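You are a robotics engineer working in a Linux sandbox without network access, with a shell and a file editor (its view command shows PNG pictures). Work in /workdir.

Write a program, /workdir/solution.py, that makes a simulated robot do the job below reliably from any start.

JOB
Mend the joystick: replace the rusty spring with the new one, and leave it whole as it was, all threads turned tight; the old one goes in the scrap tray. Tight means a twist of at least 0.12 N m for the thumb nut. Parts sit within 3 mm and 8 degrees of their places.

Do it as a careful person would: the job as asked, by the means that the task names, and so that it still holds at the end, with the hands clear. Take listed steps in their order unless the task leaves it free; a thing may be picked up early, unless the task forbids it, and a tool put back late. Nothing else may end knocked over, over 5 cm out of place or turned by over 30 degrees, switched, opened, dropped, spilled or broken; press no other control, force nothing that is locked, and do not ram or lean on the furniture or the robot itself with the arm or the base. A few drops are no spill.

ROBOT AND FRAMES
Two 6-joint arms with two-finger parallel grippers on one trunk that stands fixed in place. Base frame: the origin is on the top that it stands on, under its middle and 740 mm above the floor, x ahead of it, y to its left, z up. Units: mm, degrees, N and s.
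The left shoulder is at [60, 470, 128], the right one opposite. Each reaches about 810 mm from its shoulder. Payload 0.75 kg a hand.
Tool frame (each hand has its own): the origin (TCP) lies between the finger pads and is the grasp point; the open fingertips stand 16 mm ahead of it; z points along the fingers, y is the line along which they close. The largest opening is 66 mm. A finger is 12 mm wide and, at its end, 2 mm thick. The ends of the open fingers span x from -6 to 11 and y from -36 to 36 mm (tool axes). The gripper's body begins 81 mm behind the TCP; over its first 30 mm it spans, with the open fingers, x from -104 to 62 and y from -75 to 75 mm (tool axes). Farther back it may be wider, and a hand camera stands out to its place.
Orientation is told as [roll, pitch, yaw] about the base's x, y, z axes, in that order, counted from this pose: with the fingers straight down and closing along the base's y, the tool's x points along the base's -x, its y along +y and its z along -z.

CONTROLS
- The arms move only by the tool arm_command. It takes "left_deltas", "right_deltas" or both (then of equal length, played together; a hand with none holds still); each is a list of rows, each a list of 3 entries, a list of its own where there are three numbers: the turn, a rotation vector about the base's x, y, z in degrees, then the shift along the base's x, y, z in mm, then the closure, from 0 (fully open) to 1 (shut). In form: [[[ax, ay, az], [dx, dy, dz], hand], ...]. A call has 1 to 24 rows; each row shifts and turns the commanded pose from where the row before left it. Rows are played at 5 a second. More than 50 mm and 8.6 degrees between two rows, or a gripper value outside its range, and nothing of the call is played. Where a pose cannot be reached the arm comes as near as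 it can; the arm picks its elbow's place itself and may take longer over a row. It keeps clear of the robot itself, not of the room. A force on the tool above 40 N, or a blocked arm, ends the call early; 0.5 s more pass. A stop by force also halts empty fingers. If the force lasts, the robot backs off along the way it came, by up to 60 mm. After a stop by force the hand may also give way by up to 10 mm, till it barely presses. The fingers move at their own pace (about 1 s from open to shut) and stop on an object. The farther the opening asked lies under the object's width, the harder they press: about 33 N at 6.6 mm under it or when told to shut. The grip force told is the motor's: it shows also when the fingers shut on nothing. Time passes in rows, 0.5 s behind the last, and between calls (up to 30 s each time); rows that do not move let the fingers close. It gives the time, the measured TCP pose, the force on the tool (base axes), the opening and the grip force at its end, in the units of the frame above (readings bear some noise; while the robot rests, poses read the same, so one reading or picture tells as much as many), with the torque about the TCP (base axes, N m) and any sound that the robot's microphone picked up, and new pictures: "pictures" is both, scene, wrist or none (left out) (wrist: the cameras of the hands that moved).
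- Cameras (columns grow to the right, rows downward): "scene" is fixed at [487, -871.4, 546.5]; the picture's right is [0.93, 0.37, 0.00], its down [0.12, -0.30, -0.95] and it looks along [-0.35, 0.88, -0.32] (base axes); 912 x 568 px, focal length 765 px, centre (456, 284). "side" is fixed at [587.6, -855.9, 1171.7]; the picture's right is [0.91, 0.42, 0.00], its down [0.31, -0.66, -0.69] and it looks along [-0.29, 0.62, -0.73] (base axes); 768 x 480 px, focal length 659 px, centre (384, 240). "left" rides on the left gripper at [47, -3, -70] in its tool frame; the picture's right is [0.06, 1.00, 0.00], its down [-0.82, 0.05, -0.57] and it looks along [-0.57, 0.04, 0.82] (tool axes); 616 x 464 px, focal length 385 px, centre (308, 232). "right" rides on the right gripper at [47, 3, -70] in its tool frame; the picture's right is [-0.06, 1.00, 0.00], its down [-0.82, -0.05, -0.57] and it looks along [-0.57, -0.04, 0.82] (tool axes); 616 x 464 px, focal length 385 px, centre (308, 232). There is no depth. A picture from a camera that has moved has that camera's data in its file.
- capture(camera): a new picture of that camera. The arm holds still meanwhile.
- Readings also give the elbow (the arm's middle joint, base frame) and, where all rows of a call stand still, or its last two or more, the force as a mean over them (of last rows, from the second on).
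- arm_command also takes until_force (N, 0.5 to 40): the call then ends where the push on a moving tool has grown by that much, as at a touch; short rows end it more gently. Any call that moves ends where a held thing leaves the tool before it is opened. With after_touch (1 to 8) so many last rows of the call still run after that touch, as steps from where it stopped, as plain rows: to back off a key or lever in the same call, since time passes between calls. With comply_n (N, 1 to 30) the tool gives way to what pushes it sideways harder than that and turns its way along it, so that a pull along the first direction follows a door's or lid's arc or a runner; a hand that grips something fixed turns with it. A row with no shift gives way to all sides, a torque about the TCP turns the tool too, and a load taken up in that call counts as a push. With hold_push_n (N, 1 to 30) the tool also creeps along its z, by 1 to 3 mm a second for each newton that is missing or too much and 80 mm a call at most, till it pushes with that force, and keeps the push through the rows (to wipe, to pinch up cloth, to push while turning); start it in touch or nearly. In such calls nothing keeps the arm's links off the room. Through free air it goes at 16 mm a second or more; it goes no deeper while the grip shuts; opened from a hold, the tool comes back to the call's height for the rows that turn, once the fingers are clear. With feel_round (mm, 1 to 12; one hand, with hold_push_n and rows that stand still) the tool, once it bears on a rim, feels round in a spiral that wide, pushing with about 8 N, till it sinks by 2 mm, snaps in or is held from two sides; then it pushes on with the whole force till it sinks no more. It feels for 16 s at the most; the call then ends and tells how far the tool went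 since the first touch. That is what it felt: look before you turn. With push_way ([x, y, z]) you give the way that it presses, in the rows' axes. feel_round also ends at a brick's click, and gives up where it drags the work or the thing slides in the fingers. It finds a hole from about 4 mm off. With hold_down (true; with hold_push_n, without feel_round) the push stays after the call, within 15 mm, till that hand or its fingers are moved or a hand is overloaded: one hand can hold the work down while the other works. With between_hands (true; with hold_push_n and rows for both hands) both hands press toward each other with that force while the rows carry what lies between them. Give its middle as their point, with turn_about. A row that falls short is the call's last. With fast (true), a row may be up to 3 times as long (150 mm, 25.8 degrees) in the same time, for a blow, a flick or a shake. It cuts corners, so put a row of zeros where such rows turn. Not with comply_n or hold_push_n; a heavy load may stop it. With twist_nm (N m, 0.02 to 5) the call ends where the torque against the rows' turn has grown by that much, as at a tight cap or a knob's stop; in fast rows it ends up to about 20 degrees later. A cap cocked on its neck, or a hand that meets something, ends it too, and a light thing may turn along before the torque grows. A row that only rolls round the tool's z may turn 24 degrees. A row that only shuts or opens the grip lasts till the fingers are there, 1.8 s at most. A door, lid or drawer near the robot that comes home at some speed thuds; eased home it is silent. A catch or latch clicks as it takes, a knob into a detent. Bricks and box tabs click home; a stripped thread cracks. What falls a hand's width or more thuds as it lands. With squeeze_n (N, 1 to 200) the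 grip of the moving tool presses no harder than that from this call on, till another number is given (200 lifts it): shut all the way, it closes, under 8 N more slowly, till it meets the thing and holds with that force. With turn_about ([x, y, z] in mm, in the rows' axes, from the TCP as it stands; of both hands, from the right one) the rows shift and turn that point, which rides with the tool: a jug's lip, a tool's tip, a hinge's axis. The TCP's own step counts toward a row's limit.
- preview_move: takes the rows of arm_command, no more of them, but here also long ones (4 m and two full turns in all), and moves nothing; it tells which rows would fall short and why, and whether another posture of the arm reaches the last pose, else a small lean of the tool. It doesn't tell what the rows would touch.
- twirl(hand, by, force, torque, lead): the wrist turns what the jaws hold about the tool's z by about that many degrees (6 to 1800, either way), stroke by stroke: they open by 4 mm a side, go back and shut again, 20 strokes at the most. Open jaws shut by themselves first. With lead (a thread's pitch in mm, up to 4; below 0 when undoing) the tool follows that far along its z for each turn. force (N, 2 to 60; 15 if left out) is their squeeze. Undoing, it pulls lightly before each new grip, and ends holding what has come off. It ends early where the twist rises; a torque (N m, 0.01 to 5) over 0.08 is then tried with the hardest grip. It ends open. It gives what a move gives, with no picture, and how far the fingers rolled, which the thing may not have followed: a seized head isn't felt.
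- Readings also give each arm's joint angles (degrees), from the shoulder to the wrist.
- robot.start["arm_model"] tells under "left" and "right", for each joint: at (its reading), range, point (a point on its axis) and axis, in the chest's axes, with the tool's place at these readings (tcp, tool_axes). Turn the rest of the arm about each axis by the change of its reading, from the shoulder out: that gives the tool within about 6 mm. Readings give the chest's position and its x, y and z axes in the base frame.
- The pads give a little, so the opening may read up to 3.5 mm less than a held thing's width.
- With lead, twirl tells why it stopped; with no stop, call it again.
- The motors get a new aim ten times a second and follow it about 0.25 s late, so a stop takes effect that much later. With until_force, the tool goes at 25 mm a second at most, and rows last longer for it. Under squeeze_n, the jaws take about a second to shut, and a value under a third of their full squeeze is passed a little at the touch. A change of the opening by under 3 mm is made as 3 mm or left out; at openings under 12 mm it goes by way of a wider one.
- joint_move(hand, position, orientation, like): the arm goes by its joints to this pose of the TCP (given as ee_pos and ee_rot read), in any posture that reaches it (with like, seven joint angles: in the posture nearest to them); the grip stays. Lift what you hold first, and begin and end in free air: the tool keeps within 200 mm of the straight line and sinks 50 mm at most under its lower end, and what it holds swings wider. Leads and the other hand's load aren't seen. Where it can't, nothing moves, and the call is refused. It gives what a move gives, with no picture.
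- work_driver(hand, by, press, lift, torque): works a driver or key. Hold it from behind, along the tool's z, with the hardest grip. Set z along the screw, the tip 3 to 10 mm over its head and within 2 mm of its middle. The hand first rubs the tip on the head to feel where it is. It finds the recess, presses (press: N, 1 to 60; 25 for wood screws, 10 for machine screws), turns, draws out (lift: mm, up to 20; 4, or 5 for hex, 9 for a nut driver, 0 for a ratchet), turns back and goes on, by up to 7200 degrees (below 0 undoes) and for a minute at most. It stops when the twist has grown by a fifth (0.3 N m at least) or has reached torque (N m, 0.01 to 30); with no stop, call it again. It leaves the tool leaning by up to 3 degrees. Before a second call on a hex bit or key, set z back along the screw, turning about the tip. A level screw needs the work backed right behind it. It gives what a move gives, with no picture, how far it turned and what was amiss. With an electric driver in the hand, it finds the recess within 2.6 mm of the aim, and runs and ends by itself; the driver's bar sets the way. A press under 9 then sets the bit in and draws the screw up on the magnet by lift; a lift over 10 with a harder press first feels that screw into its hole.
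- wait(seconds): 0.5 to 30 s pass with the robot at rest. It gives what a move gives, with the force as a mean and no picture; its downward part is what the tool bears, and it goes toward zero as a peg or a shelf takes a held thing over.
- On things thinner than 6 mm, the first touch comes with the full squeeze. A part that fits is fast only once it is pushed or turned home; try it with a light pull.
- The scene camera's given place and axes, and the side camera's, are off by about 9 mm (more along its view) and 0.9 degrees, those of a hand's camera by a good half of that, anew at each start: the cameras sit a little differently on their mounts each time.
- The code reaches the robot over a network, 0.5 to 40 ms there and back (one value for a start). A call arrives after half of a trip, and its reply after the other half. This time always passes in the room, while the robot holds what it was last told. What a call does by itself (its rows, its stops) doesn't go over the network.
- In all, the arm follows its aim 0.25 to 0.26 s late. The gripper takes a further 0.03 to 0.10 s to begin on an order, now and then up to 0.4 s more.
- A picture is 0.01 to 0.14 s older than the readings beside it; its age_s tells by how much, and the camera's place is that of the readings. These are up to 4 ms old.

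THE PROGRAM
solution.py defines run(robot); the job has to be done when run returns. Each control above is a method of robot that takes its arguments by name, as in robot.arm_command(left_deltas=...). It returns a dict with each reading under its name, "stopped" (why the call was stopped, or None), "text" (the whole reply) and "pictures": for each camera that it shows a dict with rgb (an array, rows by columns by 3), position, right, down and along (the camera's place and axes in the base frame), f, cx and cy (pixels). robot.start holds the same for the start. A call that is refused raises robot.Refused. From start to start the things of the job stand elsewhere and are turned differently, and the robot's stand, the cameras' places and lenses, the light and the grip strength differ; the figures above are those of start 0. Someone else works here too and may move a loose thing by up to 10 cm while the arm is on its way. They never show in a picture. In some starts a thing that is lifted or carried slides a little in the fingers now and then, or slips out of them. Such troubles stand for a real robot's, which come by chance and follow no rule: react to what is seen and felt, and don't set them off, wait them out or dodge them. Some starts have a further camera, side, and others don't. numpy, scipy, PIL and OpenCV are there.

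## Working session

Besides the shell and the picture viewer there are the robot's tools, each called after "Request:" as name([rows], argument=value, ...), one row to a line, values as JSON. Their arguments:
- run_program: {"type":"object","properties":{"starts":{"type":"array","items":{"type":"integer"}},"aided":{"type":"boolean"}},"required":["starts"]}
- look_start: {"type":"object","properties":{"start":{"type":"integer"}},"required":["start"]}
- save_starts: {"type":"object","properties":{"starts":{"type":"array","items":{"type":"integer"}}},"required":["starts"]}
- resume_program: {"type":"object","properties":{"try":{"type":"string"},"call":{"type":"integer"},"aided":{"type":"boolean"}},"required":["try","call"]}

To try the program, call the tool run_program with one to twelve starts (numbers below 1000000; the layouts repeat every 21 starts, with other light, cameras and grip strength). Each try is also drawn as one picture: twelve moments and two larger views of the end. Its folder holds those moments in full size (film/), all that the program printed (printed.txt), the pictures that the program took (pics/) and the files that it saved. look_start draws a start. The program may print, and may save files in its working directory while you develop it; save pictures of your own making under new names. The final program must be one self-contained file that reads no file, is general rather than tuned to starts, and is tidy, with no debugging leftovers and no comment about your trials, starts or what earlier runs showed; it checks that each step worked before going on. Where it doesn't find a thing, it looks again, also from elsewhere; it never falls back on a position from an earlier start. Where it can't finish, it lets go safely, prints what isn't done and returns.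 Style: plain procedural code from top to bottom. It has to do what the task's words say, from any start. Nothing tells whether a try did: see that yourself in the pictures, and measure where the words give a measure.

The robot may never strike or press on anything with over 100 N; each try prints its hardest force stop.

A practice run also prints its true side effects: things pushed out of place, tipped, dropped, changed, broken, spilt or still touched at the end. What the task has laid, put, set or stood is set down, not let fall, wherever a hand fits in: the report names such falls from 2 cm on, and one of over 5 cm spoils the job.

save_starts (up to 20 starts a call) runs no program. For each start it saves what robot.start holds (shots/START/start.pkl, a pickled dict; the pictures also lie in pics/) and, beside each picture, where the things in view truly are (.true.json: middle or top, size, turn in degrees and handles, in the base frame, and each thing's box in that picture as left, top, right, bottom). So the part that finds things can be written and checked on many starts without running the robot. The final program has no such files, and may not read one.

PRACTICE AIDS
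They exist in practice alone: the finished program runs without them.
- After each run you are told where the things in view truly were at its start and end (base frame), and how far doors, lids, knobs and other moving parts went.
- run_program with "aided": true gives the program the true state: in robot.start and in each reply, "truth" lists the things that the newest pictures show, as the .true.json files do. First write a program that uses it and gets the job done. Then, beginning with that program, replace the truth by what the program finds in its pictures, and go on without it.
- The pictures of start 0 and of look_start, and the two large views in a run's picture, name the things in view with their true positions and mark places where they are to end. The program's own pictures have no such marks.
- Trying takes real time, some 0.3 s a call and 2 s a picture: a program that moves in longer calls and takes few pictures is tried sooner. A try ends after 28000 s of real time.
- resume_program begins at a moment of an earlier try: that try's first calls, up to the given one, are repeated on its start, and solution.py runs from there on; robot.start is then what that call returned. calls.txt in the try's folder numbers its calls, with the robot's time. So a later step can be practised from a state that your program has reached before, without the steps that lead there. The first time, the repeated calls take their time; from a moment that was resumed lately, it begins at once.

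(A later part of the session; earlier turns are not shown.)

```bash
cd /workdir && cat core.py
```

```text
import re
from contextlib import suppress
from itertools import islice, product
from types import SimpleNamespace

import cv2
import numpy as np
from scipy.ndimage import binary_dilation, distance_transform_edt
from scipy.optimize import least_squares
from scipy.sparse.csgraph import dijkstra
from scipy.spatial.transform import Rotation

inv = np.linalg.inv
UP = np.array([0.0, 0.0, 1.0])
TOOL_DOWN = np.diag([-1.0, 1.0, -1.0])
JOINTS = [0, 1, 3, 4, 5, 6]
LOW, HIGH = np.array([-172, -102, 25, -170, 10, -174]), np.array([172, 69, 151, 170, 126, 174])
DEAD_BAND = np.array([0.25, 0.35, 0.42, 0.12, 0.15, 0.3])


class Trouble(Exception):
    """A step has gone wrong."""


# ---------------------------------------------------------------- geometry

def rot(vector):
    return Rotation.from_rotvec(vector, degrees=True).as_matrix()


def rotvec(matrix):
    return Rotation.from_matrix(matrix).as_rotvec(degrees=True)


def frame(place=(0, 0, 0), axes=np.eye(3)):
    pose = np.zeros(np.broadcast_shapes(np.shape(place)[:-1], np.shape(axes)[:-2]) + (4, 4))
    pose[..., :3, :3], pose[..., :3, 3], pose[..., 3, 3] = axes, place, 1
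    return pose


def upright(place, yaw=0.0):
    return frame(place, rot([0, 0, yaw]))


def carry(pose, points):
    return np.asarray(points) @ pose[:3, :3].T + pose[:3, 3]


def gap(a, b):
    turn = a[..., :3, :3] @ np.swapaxes(b[..., :3, :3], -1, -2)
    return np.concatenate([a[..., :3, 3] - b[..., :3, 3], rotvec(turn)], -1)


def nudged(pose, step):
    return frame(pose[:3, 3] + step[:3], rot(step[3:]) @ pose[:3, :3])


def raised(pose, height):
    return frame(height * UP) @ pose


def wrap(angle):
    return (angle + 180) % 360 - 180


def bearing_of(pose):
    return np.degrees(np.arctan2(-pose[0, 1], pose[1, 1]))


def attitude(bearing, lean=0.0):
    """Tool axes of a hand that leans back toward bearing by lean, its camera on the upper side."""
    return rot([0, 0, bearing]) @ rot([0, lean, 0]) @ TOOL_DOWN


# ---------------------------------------------------------------- shapes

def slab(a, b, corner, z0, z1, top=0.0, bottom=0.0, at=(0, 0)):
    arc = np.linspace(0, np.pi / 2, 7)
    levels = [(z1 - top * (1 - np.sin(u)), top * (1 - np.cos(u))) for u in arc[::2]]
    levels += [(z0 + bottom * (1 - np.sin(u)), bottom * (1 - np.cos(u))) for u in arc[::2]]
    points = []
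    for z, inset in levels:
        r = max(corner - inset, 0)
        for k, (sx, sy) in enumerate([(1, 1), (-1, 1), (-1, -1), (1, -1)]):
            points.append(np.c_[at[0] + sx * (a / 2 - inset - r) + r * np.cos(arc + k * np.pi / 2),
                                at[1] + sy * (b / 2 - inset - r) + r * np.sin(arc + k * np.pi / 2),
                                np.full(len(arc), z)])
    return np.vstack(points)


def lathe(profile, at=(0, 0)):
    t = np.linspace(0, 2 * np.pi, 48, endpoint=False)
    return np.vstack([np.c_[at[0] + r * np.cos(t), at[1] + r * np.sin(t), np.full(len(t), z)] for r, z in profile])


def fingers(width):
    tip = [(x, y, 17.0) for x in (-2.6, 7.4) for y in (0, 1.6)]
    root = [(x, y, -34.0) for x in (-19.4, 18.5) for y in (4.3, 22.4)]
    one = np.array(tip + root) + [0, width / 2, 0]
    return [one * [1, -1, 1], one]


def head_button(x):
    points = lathe([(5.4, -24), (5.4, -26.2), (4.6, -27)])
    return points[:, [0, 2, 1]] + [x, 0, 18]


BASE = [slab(170, 150, 8.7, 0, 36, 8.3, 9), lathe([(36, 36), (33.2, 41), (26, 45.5), (16, 49), (8, 50)]),
        lathe([(11, 44)], (60, 45))] + [slab(15.2, 11.2, 1, 39.3, 39.3, at=(x, -56.4)) for x in (-16, -38, -60)]
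SHOULDER, THREAD_START, STUD = 214.5, 227.0, 247.0
LEAN = 44.0


def part(seat, body, marks, lean=0.0, pad=(2, 0, 0), height=0.0, keyed=False):
    """seat: its underside's height on the stick; pad: the tool point that grips its axis at that height."""
    hull = np.vstack(body)
    return SimpleNamespace(seat=seat, body=body, shape=body + marks, hull=np.vstack([hull, hull * [1, 1, 0]]), lean=lean,
                           pad=np.array(pad, float), height=height, keyed=keyed, width=np.ptp(hull[:, 0]),
                           radius=np.hypot(*hull[:, :2].T).max(), top=hull[:, 2].max())


SPRING = part(50, [lathe([(15, 1.5), (15, 28.5), (14.5, 29.6), (13.5, 30)])], [lathe([(12.2, 28.5)])], LEAN, (2, 0, 12), 18)
PARTS = {
    'old spring': SPRING,
    'new spring': SPRING,
    'cup': part(80, [lathe([(19, 0), (19, 9.5), (12, 16)])], [lathe([(12, 16)]), lathe([(6.8, 16)])], LEAN, (-3.7, 0, 16), 2),
    'collar': part(96, [lathe([(13.1, 16)])], [lathe([(6.8, 16)])], LEAN, (-3.7, 0, 16), 2.5),
    'rest': part(112, [slab(56, 68, 14, 0, 16, 2, 2)], [slab(9.8, 9.8, 0, 16, 16)], LEAN, (-3.7, 0, 16), 2, True),
    'grip': part(128, [slab(32, 40, 11, 0, 60, 2, 2)], [slab(9.8, 9.8, 0, 60, 60)], height=53, keyed=True),
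    'head': part(188, [head_button(9), head_button(-9), slab(44, 48, 10, 0, 32, 5, 4.3)], [slab(9.8, 9.8, 0, 32, 32)],
                 height=27, keyed=True),
    'nut': part(221, [lathe([(10.4, 5), (10.4, 14.3), (9.3, 16)])], [lathe([(3.25, 16)])], pad=(0, 0, 0), height=19.5),
    'cap': part(238, [lathe([(9, 0), (9, 13), (7.7, 15), (6.4, 16)])], [], height=19),
    'tray': part(0, [slab(130, 110, 12, 22, 25)], [], keyed=True),
    'joystick': part(0, BASE, [], keyed=True),
}
ORDER = ['cup', 'collar', 'rest', 'grip', 'head', 'nut', 'cap']
UNDERSIDES = {'cup': [lathe([(6.8, 0)])], 'collar': [lathe([(13.1, 0), (14, 1), (14, 15), (13.1, 16)])],
              'head': [slab(9.8, 9.8, 0, 0, 0)], 'nut': [lathe([(6.2, 0), (6.2, 5)]), lathe([(3.25, 0)])],
              'cap': [lathe([(9, 0)]), lathe([(3, 0)])]}
ONE_WAY_UP = ['cup', 'head', 'nut', 'cap']
TIPPED = {'rest': [(90, 0), (90, 90)], 'grip': [(90, 0), (90, 90)], 'nut': [(90, 0), (50, 0)],
          'head': [(90, 0), (90, 90), (90, 180), (90, 270)]}
LIES = {}


def add_lies(name):
    """Model each way in which a part can come to rest; after is the way that turning it back about its x leads to."""
    whole = PARTS[name]
    body = whole.body + UNDERSIDES.get(name, [])
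    ways = [('%s on side %d' % (name, i + 1), *way, name) for i, way in enumerate(TIPPED.get(name, [(90, 0)]))]
    ways += [(name + ' upside down', 180, 0, name + ' on side 1')] * (name in ONE_WAY_UP)
    LIES[name] = SimpleNamespace(name=name, after=None, own=np.eye(4))
    for lie, tilt, spin, after in ways:
        own = frame(axes=rot([-tilt, 0, 0])) @ upright(-whole.top / 2 * UP, spin)
        height = -carry(own, np.vstack(body))[:, 2].min()
        LIES[lie] = SimpleNamespace(name=name, after=after, own=raised(own, height))
        clouds = sorted((carry(LIES[lie].own, cloud) for cloud in body), key=lambda cloud: round(cloud[:, 2].max()))
        PARTS[lie] = part(0, clouds, [], LEAN, (2.4, 0, 14), height, whole.keyed or tilt < 180)


for part_name in ['old spring', 'new spring'] + ORDER:
    add_lies(part_name)


def stick_shape(stacked):
    """The joystick with these parts on it, each with its underside at the given height."""
    shape = BASE + [cloud + height * UP for name, height in stacked.items() for cloud in PARTS[name].body]
    top = shape[-1][:, 2].max() if stacked else 50
    if top < SHOULDER:
        shape.append(slab(8.9, 8.9, 0.5, top, SHOULDER))
    if top < STUD:
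        shape.append(lathe([(3, max(top, SHOULDER)), (3, STUD - 0.7), (2.3, STUD)]))
    return shape


# ---------------------------------------------------------------- outlines in pictures

def lens(picture):
    return np.array([picture['f'], picture['cx'] - 0.5, picture['cy'] - 0.5])


def camera_pose(picture):
    u, _, v = np.linalg.svd(np.c_[picture['right'], picture['down'], picture['along']])
    return frame(picture['position'], u @ v)


def project(k, points):
    return points[..., :2] / points[..., 2:] * k[0] + k[1:]


def contrast(rgb):
    image = np.sqrt(cv2.GaussianBlur(rgb.astype(np.float32), (0, 0), 0.7) + 8) * 16
    grey = image.mean(2, keepdims=True)
    return grey + 2 * (image - grey)


def outline(k, cloud, step):
    cloud = cloud[cloud[:, 2] > 8]
    if len(cloud) < 4:
        return None
    flat = project(k, cloud)
    hull = cv2.convexHull(flat.astype(np.float32), returnPoints=False)[:, 0]
    hull = np.r_[hull, hull[0]]
    side = np.diff(flat[hull], axis=0)
    length = np.hypot(*side.T) + 1e-9
    run = np.r_[0, np.cumsum(length)]
    at = np.arange(step / 2, run[-1], step)
    i = np.searchsorted(run, at) - 1
    part = ((at - run[i]) / length[i])[:, None]
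    pixels = flat[hull[i]] + part * side[i]
    nearness = (1 - part) / cloud[hull[i], 2:] + part / cloud[hull[i + 1], 2:]
    points = np.c_[(pixels - k[1:]) / k[0], np.ones(len(at))] / nearness
    return points, pixels, np.c_[side[i, 1], -side[i, 0]] / length[i, None], flat[hull]


def paint(mask, polygon, margin):
    polygon = np.clip(polygon, -8000, 8000).round().astype(np.int32)
    cv2.fillConvexPoly(mask, polygon, 1)
    if margin:
        cv2.polylines(mask, [polygon], True, 1, 2 * margin)


def shade(view, clouds, margin=4, mask=None):
    mask = np.zeros(view.image.shape[:2], np.uint8) if mask is None else mask.copy()
    for cloud in clouds:
        shape = outline(view.k, cloud, 1e6)
        if shape:
            paint(mask, shape[3], margin)
    return mask


def contours(view, clouds, hidden, step=4):
    hidden = hidden.copy()
    rows, columns = hidden.shape
    found = [(np.zeros((0, 3)), np.zeros((0, 2)), np.zeros((0, 2)), np.zeros(0, int))]
    for index in reversed(range(len(clouds))):
        shape = outline(view.k, clouds[index], step)
        if shape is None:
            continue
        points, pixels, normals, polygon = shape
        seen = (pixels > 4).all(1) & (pixels < [columns - 5, rows - 5]).all(1)
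        at = pixels[seen].round().astype(int)
        seen[seen] = hidden[at[:, 1], at[:, 0]] == 0
        found.append((points[seen], pixels[seen], normals[seen], np.full(seen.sum(), index)))
        paint(hidden, polygon, 3)
    return [np.concatenate(x) for x in zip(*found)]


def sample(image, pixels):
    pixels = pixels.astype(np.float32)
    return cv2.remap(image, pixels[..., 0], pixels[..., 1], cv2.INTER_LINEAR, borderMode=cv2.BORDER_REPLICATE)


def edges(image, pixels, normals, reach):
    t = np.arange(-reach - 1, reach + 1.01, 0.5)
    along = np.c_[-normals[:, 1], normals[:, 0]]
    line = pixels[:, None] + t[None, :, None] * normals[:, None]
    profile = sum(sample(image, line + s * along[:, None]) for s in (-1.5, 0, 1.5)) / 3
    slope, t = np.linalg.norm(profile[:, 4:] - profile[:, :-4], axis=2) / 2, t[2:-2]
    peak = np.zeros_like(slope)
    middle = slope[:, 1:-1]
    peak[:, 1:-1] = middle * (middle >= slope[:, 2:]) * (middle > slope[:, :-2])
    j = np.clip((np.sqrt(peak) * np.exp(-0.5 * (t / reach) ** 2)).argmax(1), 1, len(t) - 2)
    i = np.arange(len(j))
    a, b, c = slope[i, j - 1], slope[i, j], slope[i, j + 1]
    return t[j] + 0.25 * np.clip((a - c) / np.minimum(a - 2 * b + c, -1e-6), -1, 1), peak[i, j]


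def edge_maps(view, hidden):
    """Edge strength for each of eight directions, blank where the picture is hidden."""
    gx, gy = (cv2.Sobel(view.image, cv2.CV_32F, *order) / 8 for order in ((1, 0), (0, 1)))
    maps = []
    for angle in np.arange(8) * np.pi / 8:
        c, n = float(np.cos(angle)), float(np.sin(angle))
        edge = np.linalg.norm(gx * c + gy * n, axis=2) - 0.5 * np.linalg.norm(gy * c - gx * n, axis=2)
        edge = cv2.dilate(np.where(hidden, 0, np.clip(edge, 0, 8)).astype(np.float32), np.ones((5, 5)))
        maps.append(cv2.GaussianBlur(edge, (0, 0), 2))
    return maps


def slide_onto(view, maps, shape, pose, reach, keep=None):
    """Shift shape in its own level, by up to reach pixels, to where its outline meets the most edges."""
    points, pixels, normals, _ = contours(view, [carry(pose, c) for c in shape], np.zeros(maps[0].shape, np.uint8))
    if keep:
        points, pixels, normals = (x[keep(carry(inv(pose), points))] for x in (points, pixels, normals))
    if len(points) < 8:
        return pose
    size = 2 * reach + 1
    votes = np.zeros((size, size), np.float32)
    maps = [np.pad(m, reach) for m in maps]
    sectors = np.round(np.arctan2(normals[:, 1], normals[:, 0]) / np.pi * 8).astype(int) % 8
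    for (x, y), sector in zip(pixels.round().astype(int), sectors):
        votes += maps[sector][y:y + size, x:x + size]
    down, right = np.array(np.unravel_index(votes.argmax(), votes.shape)) - reach
    middle, level = np.median(points, 0), pose[:3, 2]
    ray = middle + np.array([right, down, 0]) * middle[2] / view.k[0]
    return frame(ray * (middle @ level) / (ray @ level) - middle) @ pose


def track(view, shape, pose, hidden, spread, reaches, prior, keep=None):
    """Fit the outline of shape, posed in the camera's frame, to the picture's edges.

    spread: how far (mm, degrees, along and about the shape's own axes) it may lie from prior.
    """
    stiffness = np.diag(1 / np.asarray(spread, float) ** 2)
    for reach in reaches:
        points, pixels, normals, _ = contours(view, [carry(pose, c) for c in shape], hidden)
        own = carry(inv(pose), points)
        if keep:
            points, pixels, normals, own = (x[keep(own)] for x in (points, pixels, normals, own))
        if len(points) < 8:
            return pose, 0.0
        offset, strength = edges(view.image, pixels, normals, reach)
        pull = np.c_[normals, -(normals * points[:, :2]).sum(1) / points[:, 2]] * view.k[0] / points[:, 2:]
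        pull = pull @ pose[:3, :3]
        slope = np.c_[pull, np.radians(np.cross(own, pull))]
        astray = gap(inv(prior) @ pose, np.eye(4))
        step = np.zeros(6)
        for _ in range(5):
            miss = offset - slope @ step
            weight = np.clip(strength / 8, 0, 1) ** 2 / (1 + (4 * miss / reach) ** 2) ** 2
            knowledge = slope.T @ (slope * weight[:, None]) * 2 / reach + stiffness
            step = np.linalg.solve(knowledge, slope.T @ (weight * offset) * 2 / reach - stiffness @ astray)
        pose = pose @ frame(step[:3], rot(step[3:]))
    return pose, np.sum((abs(miss) < 1) & (strength > 3)) / max(len(miss), 30)


# ---------------------------------------------------------------- the arms

def chain(model, angles):
    """The tool's poses at these joint angles."""
    pose = frame(128 * UP)
    for j, angle in zip(JOINTS, np.moveaxis(angles, -1, 0)):
        axis, point = np.array(model['axis'][j]), np.array(model['point'][j])
        turn = rot(np.multiply.outer(angle - model['at'][j], axis / np.linalg.norm(axis)))
        pose = pose @ frame(point - turn @ point, turn)
    u, _, v = np.linalg.svd(np.array(model['tool_axes']).T)
    return pose @ frame(model['tcp'], u @ v)


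def posture(model, poses):
    """Joint angles for tool poses in closed form, with the elbow's and the wrist's places."""
    shoulder, elbow, wrist = (np.array(model['point'][j]) + 128 * UP for j in (1, 3, 5))
    upper, fore = np.linalg.norm(elbow - shoulder), np.linalg.norm(wrist - elbow)
    ahead = np.cross(model['axis'][1], UP)
    rise = [np.arctan2(v[2], v @ ahead) for v in (elbow - shoulder, wrist - elbow)]
    wrist = poses[..., :3, 3] - poses[..., :3, 2] * np.linalg.norm(wrist - 128 * UP - model['tcp'])
    x, y, z = np.moveaxis(wrist - shoulder, -1, 0)
    span, heading = np.sqrt(x * x + y * y + z * z), np.arctan2(y, x)
    corner = lambda a, b: np.arccos(np.clip((a * a + span * span - b * b) / (2 * a * span), -1, 1))
    first, second = np.arcsin(z / span) + corner(upper, fore), np.arcsin(z / span) - corner(fore, upper)
    toward = lambda slope: np.stack([np.cos(heading) * np.cos(slope), np.sin(heading) * np.cos(slope), np.sin(slope)], -1)
    along, under = toward(second), toward(second - np.pi / 2)
    tool = [poses[..., :3, i] for i in range(3)]
    dot = lambda a, b: (a * b).sum(-1)
    angles = np.degrees(np.stack([
        heading, rise[0] - first, first - second - rise[0] + rise[1],
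        np.arctan2(dot(tool[2], np.cross(along, under)), dot(tool[2], under)),
        np.arccos(np.clip(dot(tool[2], along), -1, 1)),
        np.arctan2(dot(along, tool[1]), -dot(along, tool[0]))], -1))
    angles[..., 1:3] += [model['at'][1], model['at'][3]]
    angles[..., [0, 3, 5]] *= np.sign(model['axis'][0][2])
    return angles, shoulder + upper * toward(first), wrist


def solve(model, poses):
    angles = posture(model, poses)[0]
    return angles + wrap(angles - posture(model, chain(model, angles))[0])


def note(arm, reply):
    arm.reply = reply
    arm.angles = np.array(reply[arm.hand + '_joint angles'])[JOINTS]
    turn = Rotation.from_euler('xyz', reply[arm.hand + '_ee_rot'], degrees=True).as_matrix()
    arm.read = frame(reply[arm.hand + '_ee_pos'], turn @ TOOL_DOWN)
    arm.width = reply[arm.hand + '_gripper_width']
    arm.force = np.array(reply[arm.hand + '_ft_force'])
    arm.pose = true_pose(arm, arm.angles, arm.read)
    LOG(arm, reply)
    return reply


def true_pose(arm, angles, read):
    return arm.mount @ chain(arm.model, angles + arm.offsets) @ inv(chain(arm.model, angles)) @ read


def readings_at(arm, poses):
    return solve(arm.model, inv(arm.mount) @ poses) - arm.offsets


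def make_arm(robot, hand):
    arm = SimpleNamespace(robot=robot, hand=hand, model=robot.start['arm_model'][hand], offsets=np.zeros(6),
                          mount=np.eye(4), slack=np.zeros(6), closure=0.0, sightings=[], load=None, held=None, away=False)
    note(arm, robot.start)
    arm.aim = frame(arm.read[:3, 3] + 5 * UP, TOOL_DOWN)
    arm.shoulder = np.array(arm.model['point'][1])
    arm.camera = arm.told_camera = inv(arm.read) @ camera_pose(robot.start['pictures'][hand])
    return arm


def as_rows(arm, steps):
    return {arm.hand + '_deltas': [[list(map(float, s[3:])), list(map(float, s[:3])), float(arm.closure)] for s in steps]}


def width_in(name, hold):
    return np.ptp(PARTS[name].hull @ hold[:3, 1])


def has_slipped(arm):
    return arm.load is not None and arm.width < width_in(arm.load, inv(arm.held)) - 8


def command(arm, steps, **options):
    """Play shift-and-turn steps and keep track of the commanded pose, which no reading tells."""
    for first in range(0, len(steps), 24):
        batch = steps[first:first + 24]
        lead = gap(arm.aim, arm.read)
        stopped = note(arm, arm.robot.arm_command(**as_rows(arm, batch), **options))['stopped']
        row = re.search(r'row (\d+)', stopped or '')
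        for step in batch[:int(row.group(1))] if row else batch:
            arm.aim = nudged(arm.aim, step)
        if stopped and 'measured' in stopped:
            arm.aim = arm.read.copy()
        elif 'out of reach' in arm.reply['text']:
            arm.aim = nudged(arm.read, lead)
        elif stopped and row:
            step = batch[min(int(row.group(1)), len(batch)) - 1]
            arm.aim = nudged(arm.aim, -step * (gap(arm.aim, arm.read) @ step) / (step @ step + 1e-9))
        if has_slipped(arm):
            raise Trouble('the %s slipped out of the fingers' % arm.load)
        if stopped:
            break
    return arm.reply


def line(start, end, pace=25.0):
    way = gap(end, start)
    count = int(np.ceil(max(np.linalg.norm(way[:3]) / pace, np.linalg.norm(way[3:]) / 7, 1)))
    share = np.arange(1, count + 1)[:, None] / count
    return frame(start[:3, 3] + share * way[:3], rot(share * way[3:]) @ start[:3, :3])


def sweep(model, start, end):
    """Poses on the way that turns all joints evenly."""
    poses = chain(model, np.linspace(*solve(model, np.array([start, end])), 150))
    steps = gap(poses[1:], poses[:-1])
    rows = np.cumsum(np.maximum(np.linalg.norm(steps[:, :3], axis=1) / 28, np.linalg.norm(steps[:, 3:], axis=1) / 5.5))
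    return poses[1:][np.searchsorted(rows, np.linspace(0, rows[-1], int(rows[-1]) + 2)[1:] - 1e-9).clip(0, 148)]


def follow(arm, path, rest=0, **options):
    """Take the true tool pose along a path, with the joints' friction fed forward."""
    bias = inv(chain(arm.model, arm.angles)) @ arm.read
    lead = lambda: wrap(solve(arm.model, arm.aim @ inv(bias)) - arm.angles)
    first = last = arm.angles
    sag, slack, aims = lead() - arm.slack, arm.slack, [arm.aim]
    for angles in readings_at(arm, path @ inv(bias)):
        turning = np.clip((angles - last) / 0.08, -1, 1)
        slack, last = slack + abs(turning) * (np.sign(turning) * DEAD_BAND - slack), angles
        aims.append(chain(arm.model, angles + sag + slack) @ bias)
    steps = gap(np.array(aims[1:]), np.array(aims[:-1]))
    counts = 1 + (np.linalg.norm(steps.reshape(-1, 2, 3), axis=2) // [48, 8.3]).max(1).astype(int)
    command(arm, list(np.repeat(steps / counts[:, None], counts, 0)) + [np.zeros(6)] * rest, **options)
    bias = inv(chain(arm.model, arm.angles)) @ arm.read
    left = np.clip(lead() - sag, -DEAD_BAND, DEAD_BAND)
    arm.slack = left + 0.5 * (slack - left) * (abs(arm.angles - first) > 0.3)
    return gap(path[-1], arm.pose)


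def in_reach(arm, path):
    """Whether the robot would take the hand along the path, once it is under way, without meeting itself."""
    path = path[np.argmax(np.linalg.norm(gap(path, arm.pose)[:, :3], axis=1) > 30):]
    path = path[np.linspace(0, len(path) - 1, min(len(path), 24)).round().astype(int)]
    aims = chain(arm.model, np.clip(readings_at(arm, path), LOW + 2, HIGH - 2))
    steps = gap(aims, np.concatenate([[arm.aim], aims[:-1]]))
    text = arm.robot.preview_move(**as_rows(arm, steps))['text']
    if 'every row is in reach' not in text: SAY(arm, 'preview', text[:300])
    return 'every row is in reach' in text


def move(arm, target, pace=25.0, rest=0, **options):
    return follow(arm, line(arm.pose, target, pace), rest, **options)


def roll(arm, degrees, rise=0.0, pace=23.0, **options):
    """Turn the wrist alone, anticlockwise as seen from behind the hand."""
    count = int(abs(degrees) / pace) + 1
    back = -arm.aim[:3, 2]
    return command(arm, [np.r_[back * rise, back * degrees] / count] * count, **options)


def retreat(arm, aim):
    """Go back to an earlier commanded pose, which takes off a push that has built up since."""
    path = np.concatenate([[arm.aim], line(arm.aim, aim, 5)])
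    command(arm, list(gap(path[1:], path[:-1])))


def settle(arm, target, within=1.2, tries=4, pace=25.0):
    """Correct the hand's pose till it is near enough to target or bears on something."""
    for _ in range(tries):
        miss = move(arm, target, pace, rest=1)
        near = max(np.linalg.norm(miss[:3] * [1, 1, 0.7]), np.linalg.norm(miss[3:])) < within
        if near or arm.reply['stopped'] or arm.force[2] > 20:
            break
    return miss


def jaws(arm, opening, **options):
    arm.closure = float(np.clip(1 - opening / 66, 0, 1))
    command(arm, [np.zeros(6)] * 2, **options)
    return arm.width


def look(arm):
    picture = arm.robot.capture(camera=arm.hand)['pictures'][arm.hand]
    view = SimpleNamespace(arm=arm, rgb=picture['rgb'], image=contrast(picture['rgb']), k=lens(picture),
                           angles=arm.angles, read=arm.read, width=arm.width, load=arm.load, held=arm.held)
    PIC(arm, view)
    return view


def eye(view):
    return true_pose(view.arm, view.angles, view.read) @ view.arm.camera


def finger_shade(view):
    clouds = [np.vstack([f, f[4:] * [1.2, 1, 1] + [0, 0, -12]]) for f in fingers(view.width)]
    return shade(view, [carry(inv(view.arm.camera), c) for c in clouds], 6)


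def hand_shade(view):
    load = [carry(inv(view.arm.camera) @ view.held, PARTS[view.load].hull)] if view.load else []
    return shade(view, load, 5, finger_shade(view))


def find_camera(view):
    """Measure the camera's place on the hand from the fingers in its picture."""
    arm, nothing = view.arm, np.zeros(view.image.shape[:2], np.uint8)
    told, shape = inv(arm.told_camera), fingers(view.width)
    near_tip = lambda own: own[:, 2] > -20
    guess = slide_onto(view, edge_maps(view, nothing), shape, told, 60, near_tip)
    tool, quality = track(view, shape, guess, nothing, [8, 8, 8, 0.1, 0.1, 0.2], (24, 20, 14, 10, 7, 5, 3, 2, 2), told, near_tip)
    return quality, inv(tool)
```

```bash
cd /workdir && cat plan.py
```

```text
# ---------------------------------------------------------------- room to move

CELL = 6.0
GRID = np.stack(np.meshgrid(np.arange(-210, 600, CELL), np.arange(-630, 630, CELL), np.arange(3, 282, CELL), indexing='ij'), -1)
HAND = np.array([(-3, y, -93, 26) for y in (-55, -18, 18, 55)] +
                [(50, 0, -84, 14), (-95, 0, -120, 32), (-55, 0, -128, 24), (-10, 0, -125, 30), (0, 0, -162, 32)], float)
FINGER = np.array([(2, 2, 12, 6), (1, 4, 0, 9), (0, 8, -18, 15), (0, 14, -42, 22), (0, 14, -66, 22)], float)
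ABOVE_STUD = STUD + 28


def block(place, radius, top, half=(0, 0), bottom=-50.0):
    """An upright box with rounded corners; with no half sizes, a cylinder."""
    return SimpleNamespace(pose=place if np.ndim(place) == 2 else frame([*place, 0]), radius=radius, half=half,
                           bottom=bottom, top=top)


def robot_blocks(job, margin=0):
    shapes = [((0, 0), 50, 60, (0, 0)), ((-3, 0), 40, 100, (0, 0))]
    for arm in job.arms:
        x, y, _ = arm.shoulder
        shapes += [((x, y), 108, 15, (0, 0)), ((x, y), 75, 85, (0, 0)), ((x, y), 55, 165, (0, 0)), ((x - 130, y), 10, 55, (65, 45))]
    post = [block((24 - 0.32 * z, 0), 28, z + 30, bottom=z - 30) for z in range(130, 560, 60)]
    return post + [block(place, radius + margin, top + margin, half) for place, radius, top, half in shapes]


def block_around(pose, name):
    hull = PARTS[name].hull
    half = abs(hull[:, :2]).max(0)
    radius = 8.0 if PARTS[name].keyed else half[0]
    return block(pose, radius, pose[2, 3] + PARTS[name].top, half - radius)


def thing_blocks(job, skip=()):
    blocks = []
    for name, pose in job.places.items():
        if name == 'joystick':
            blocks += [block(pose, 8, 30 if 'base top' in skip else 39, (77, 67)), block(pose, 30, 48)]
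            if 'stick' not in skip:
                blocks.append(block(pose, 8, STUD))
                blocks += [block_around(raised(pose, height), n) for n, height in job.stacked.items()]
        elif name == 'tray':
            blocks += [block(pose @ frame([63 * s, 0, 0]), 2, 25, (0, 53)) for s in (-1, 1)]
            blocks += [block(pose @ frame([0, 53 * s, 0]), 2, 25, (63, 0)) for s in (-1, 1)]
        elif name not in skip:
            blocks.append(block_around(pose, name))
    return blocks


def beside(thing, points):
    own = abs((points[..., :2] - thing.pose[:2, 3]) @ thing.pose[:2, :2]) - thing.half
    return np.hypot(*np.moveaxis(np.maximum(own, 0), -1, 0)) - thing.radius


def distance(job, points, skip=()):
    """How far points lie from the mapped clutter, the robot's fixed parts and the known things."""
    index = np.clip(np.round((points - GRID[0, 0, 0]) / CELL).astype(int), 0, np.array(GRID.shape[:3]) - 1)
    z = points[..., 2]
    best = np.hypot(job.clutter[tuple(np.moveaxis(index, -1, 0))], np.maximum(z - GRID[0, 0, -1, 2], 0))
    for thing in robot_blocks(job, 8) + thing_blocks(job, skip):
        above = np.maximum(np.maximum(z - thing.top, thing.bottom - z), 0)
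        best = np.minimum(best, np.hypot(np.maximum(beside(thing, points), 0), above))
    return best


def hand_balls(width):
    return np.vstack([HAND] + [(FINGER + [0, width / 2, 0, 0]) * [1, side, 1, 1] for side in (-1, 1)])


def loaded_balls(arm):
    if not arm.load:
        return hand_balls(arm.width)
    hull = PARTS[arm.load].hull
    points = np.vstack([hull[::len(hull) // 40], [[0, 0, 0], PARTS[arm.load].top * UP]])
    return np.vstack([hand_balls(arm.width), np.c_[carry(arm.held, points), np.ones(len(points))]])


def room(job, arm, poses, balls, skip=(), floor=-40):
    """For each tool pose, the millimetres that the arm has to spare; joint limits count in too."""
    angles, elbow, wrist = posture(arm.model, inv(arm.mount) @ poses)
    angles = angles - arm.offsets
    spare = 20 * np.minimum(angles - LOW, HIGH - angles).min(-1)
    points = np.einsum('...ij,kj->...ki', poses[..., :3, :3], balls[:, :3]) + poses[..., None, :3, 3]
    forearm = wrist[..., None, :] + (elbow - wrist)[..., None, :] * np.linspace(0, 0.8, 6)[:, None]
    free = np.minimum(distance(job, points, skip), points[..., 2] - floor)
    return np.min([spare, (free - balls[:, 3]).min(-1), distance(job, forearm).min(-1) - 34], 0)


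def exits(spare, pose):
    """Roomy poses straight above pose that can be reached from it; if there are none, pose itself."""
    least = min(spare(pose) - 2, 8)
    tops = [raised(pose, h) for h in (0, 15, 35, 70, 120, 180, 240, 300) if h == 0 or pose[2, 3] + h < 420]
    return [top for top in tops if spare(top) > 12 and spare(line(pose, top, 12)).min() > least] or [pose]


def crossing(arm, spare, a, b):
    path = sweep(arm.model, a, b)
    away = np.linalg.norm(path[:, None, :3, 3] - [a[:3, 3], b[:3, 3]], axis=2)
    needed = np.minimum((spare(np.array([a, b])) + 0.1 * away).min(1) - 3, 22)
    return path if (spare(path) > needed).all() else None


def detours(arm, spare, start, end):
    """Roomy poses whose joint angles stray from those at the start, the middle and the end of a way."""
    strays = np.random.default_rng(0).normal(size=(400, 6)) * np.linspace(0.15, 1.3, 400)[:, None] * [20, 25, 25, 30, 30, 20]
    for angles in np.linspace(*solve(arm.model, np.array([start, end])), 3):
        poses = chain(arm.model, np.clip(angles + strays, LOW + 3, HIGH - 3))
        poses = poses[(spare(poses) > 26) & (poses[:, 2, 3] > 120) & (poses[:, 2, 2] < -0.3)]
        yield from poses[::len(poses) // 18 + 1]


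def route(job, arm, start, end, balls):
    """A clear way from start to end: straight up, across by the joints, with detours if need be, and straight down."""
    spare = lambda poses: room(job, arm, poses, balls, floor=-5)
    ups, downs = exits(spare, start), exits(spare, end)
    stops = np.array([start, end, *ups, *downs, *detours(arm, spare, ups[-1], downs[-1])])
    angles = solve(arm.model, stops) * [1, 1, 1, 0.5, 0.5, 0.3]
    cost = np.linalg.norm(angles[:, None] - angles, axis=2) + 40
    cost[:2], cost[:, :2] = np.inf, np.inf
    cost[0, 2:2 + len(ups)] = [1 + 0.2 * (up - start)[2, 3] for up in ups]
    cost[2 + len(ups):2 + len(ups) + len(downs), 1] = [1 + 0.2 * (down - end)[2, 3] for down in downs]
    legs = {}
    while len(legs) < 250:
        before, way = dijkstra(cost, indices=0, return_predecessors=True)[1], [1]
        while way[0] > 0:
            way.insert(0, before[way[0]])
        if way[0] < 0:
            break
        pairs = list(zip(way[1:-2], way[2:-1]))
        for a, b in pairs:
            if (a, b) not in legs:
                legs[a, b] = crossing(arm, spare, stops[a], stops[b])
            if legs[a, b] is None:
                cost[a, b] = np.inf
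                break
        else:
            return np.concatenate([line(start, stops[way[1]]), *(legs[pair] for pair in pairs), line(stops[way[-2]], end)])
    return None


def off_shoulder(arm, place, turn):
    """The bearing from place to the arm's shoulder, turned by so much toward the robot's front."""
    x, y = arm.shoulder[:2] - place[:2]
    return np.degrees(np.arctan2(y, x)) - turn * np.sign(arm.shoulder[1])


def overlook(arm, x, y, turn=50, lean=35):
    """A high pose over the arm's own half of the table; at a lean of 35 degrees the camera looks straight down."""
    place = np.array([x, y * np.sign(arm.shoulder[1]), 370.0])
    return frame(place, attitude(off_shoulder(arm, place, turn), lean))


def go_home(job, arm):
    if arm.away and not any(travel(job, arm, overlook(arm, x, 420)) for x in (300, 260, 340)):
        raise Trouble('the %s arm has no clear way back' % arm.hand)
    arm.away = False


def way_to(job, arm, target):
    """A clear way to target, direct or else by the arm's own half of the table; None if there is none."""
    balls = loaded_balls(arm)
    if room(job, arm, target, balls) > 0:
        for stops in ([arm.pose, target], [arm.pose, overlook(arm, 300, 420), target]):
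            legs = [route(job, arm, start, end, balls) for start, end in zip(stops, stops[1:])]
            if all(leg is not None for leg in legs):
                return np.concatenate(legs)
    return None


def shy_away(job, arm):
    """Shift the hand a little toward where it has the most room."""
    tools = frame(list(product((-12, 0, 12), repeat=3))) @ arm.pose
    move(arm, tools[room(job, arm, tools, loaded_balls(arm), floor=0).argmax()], pace=5, rest=1)


def travel(job, arm, target, drop=0):
    """Go to target by a clear way, if there is one and the hand can come down from there by drop."""
    path = way_to(job, arm, target)
    if path is None:
        SAY(arm, 'no route to', target[:3, 3], round(bearing_of(target)), 'room', room(job, arm, np.array([arm.pose, target]), loaded_balls(arm)))
        return False
    for other in job.arms:
        if other is not arm:
            go_home(job, other)
    if not in_reach(arm, np.concatenate([path, line(target, raised(target, -drop), 40)])):
        return False
    arm.away = True
    for piece in np.array_split(path, len(path) // 12 + 1):
        miss = follow(arm, piece)
        if np.linalg.norm(miss[:3]) > 25 or np.linalg.norm(miss[3:]) > 10:
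            shy_away(job, arm)
            raise Trouble('the %s arm was held up on its way' % arm.hand)
    move(arm, target, rest=2)
    return True


def come_over(job, arm, place, holds, height):
    """Go to that height over the first of the holds on place that has a clear way; that hold, or None."""
    return next((hold for hold in holds[:12] if travel(job, arm, raised(place @ hold, height), height)), None)


def grasp(name, bearing, lean=None):
    """The tool's pose in the part's frame."""
    part = PARTS[name]
    if lean in (None, part.lean):
        return frame(part.height * UP - attitude(bearing, part.lean) @ part.pad, attitude(bearing, part.lean))
    return frame(np.clip(part.height, 8, part.top - 7) * UP - attitude(bearing, lean) @ [2, 0, 12], attitude(bearing, lean))


def grasps(name):
    return [grasp(name, bearing) for bearing in ((90, 270) if PARTS[name].keyed else range(0, 360, 10))]


def opening(name):
    return min(PARTS[name].width + 22, 66)


def ease(arm, poses):
    """A mild liking for postures near the middle of the joints' ranges."""
    angles = posture(arm.model, poses)[0] - arm.offsets
    cramped = np.maximum(8 - np.minimum(angles - LOW, HIGH - angles), 0).sum(-1)
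    stretched = np.maximum(abs(angles[..., 2] - 107) - 35, 0)
    return -2 * cramped - 0.3 * stretched - abs(angles - [0, 0, 95, 0, 75, 0]) @ [0, 0, 0.03, 0.03, 0.02, 0.008]


def ranked(job, arm, name, place, holds, rise, skip, cost=0, least=2):
    """The holds on a part at place that can be come down to from rise above, the roomiest first."""
    tools = place @ np.array(holds)
    columns = np.stack([raised(tools, h) for h in np.linspace(0, rise, 5)], 1)
    spare = room(job, arm, columns, hand_balls(opening(name)), skip).min(-1)
    return [holds[i] for i in np.argsort(cost - np.minimum(spare, 28) - ease(arm, tools)) if spare[i] > least]


def nearest_first(job, name):
    return sorted(job.arms, key=lambda arm: np.linalg.norm(arm.shoulder - job.places[name][:3, 3]))


def seat_of(job, name):
    """Where a part is on the stick, or else where it belongs."""
    return raised(job.places['joystick'], job.stacked.get(name, PARTS[name].seat))


def stick_grasps(job, arm, name, holds=None):
    seat = seat_of(job, name)
    return ranked(job, arm, name, seat, holds or grasps(name), ABOVE_STUD - seat[2, 3], ['stick'])


def proper_holds(job, arm, name):
    """The holds with which the arm could turn a fallen part over, or thread a standing one onto the stick."""
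    holds = [grasp(name, 90)] if LIES[name].after else stick_grasps(job, arm, name)
    return holds if PARTS[name].keyed or not holds else grasps(name)


def table_grasps(job, arm, name, holds=None, least=2):
    skip = [name] + ['base top'] * bool(job.places[name][2, 3] > 30)
    return ranked(job, arm, name, job.places[name], grasps(name) if holds is None else holds, 60, skip, 0, least)


def parking_spots(job, name, takers, keep_clear=()):
    """Poses on the table, the best first, where each (arm, holds) has room for one hold even if the part ends a little off."""
    part, places, balls = PARTS[name], GRID[::3, ::3, 0].reshape(-1, 3) * [1, 1, 0], hand_balls(opening(name))
    far = np.linalg.norm(places - job.places['joystick'][:3, 3], axis=1)
    spare = distance(job, places + 3 * UP) - part.radius
    spare = np.minimum(spare, beside(block_around(job.places['tray'], 'tray'), places) - part.radius)
    for x, y, z, r in keep_clear:
        sideways = np.maximum(np.hypot(places[:, 0] - x, places[:, 1] - y) - part.radius, 0)
        spare = np.minimum(spare, np.hypot(sideways, max(z - part.top, 0)) - r)
    good = (spare > 16) & (far < 360)
    if not good.any():
        return []
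    yaws = np.arange(0, 360, 20)
    poses = frame(places[good, None], rot(yaws[:, None] * UP)).reshape(-1, 4, 4)
    spare, merit = np.repeat(spare[good], len(yaws)), -0.015 * np.repeat(far[good], len(yaws))
    for arm, holds in takers:
        rooms = np.array([room(job, arm, poses @ hold, balls) for hold in holds])
        spare, merit = np.minimum(spare, rooms.max(0)), merit + ease(arm, poses @ np.array(holds)[rooms.argmax(0)])
    slips = frame([(8, 0, 0), (-8, 0, 0), (0, 8, 0), (0, -8, 0), (0, 0, 30), (0, 0, 60)])
    forgiving = lambda pose: all(any(room(job, arm, slips @ pose @ hold, balls).min() > 3 for hold in holds) for arm, holds in takers)
    best_first = np.argsort(-merit - np.minimum(spare, 30))
    return list(islice(filter(forgiving, (poses[i] for i in best_first if spare[i] > 8)), 12))


def claim(name, place, hold):
    """Balls that cover a part and the hand that takes it."""
    balls = hand_balls(opening(name))
    return list(np.c_[carry(place @ hold, balls[:, :3]), balls[:, 3]]) + [np.r_[place[:3, 3], PARTS[name].radius]]


def plan_parking(job, name, takers):
    """Spots for a part that leave room for the grasps still to come."""
    keep_clear = []
    if 'new spring' in job.places:
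        ways = next(filter(None, (table_grasps(job, arm, 'new spring') for arm in nearest_first(job, 'new spring'))), [])
        keep_clear += claim('new spring', job.places['new spring'], ways[0]) if ways else []
    for later in list(job.stacked)[1:4] if 'old spring' in job.stacked else []:
        spots = parking_spots(job, later, [(job.arms[0], [grasp(later, 90)])], keep_clear)
        keep_clear += claim(later, spots[0], grasp(later, 90)) if spots else []
    return parking_spots(job, name, takers, keep_clear) or parking_spots(job, name, takers) or parking_spots(job, name, takers[:1])
```

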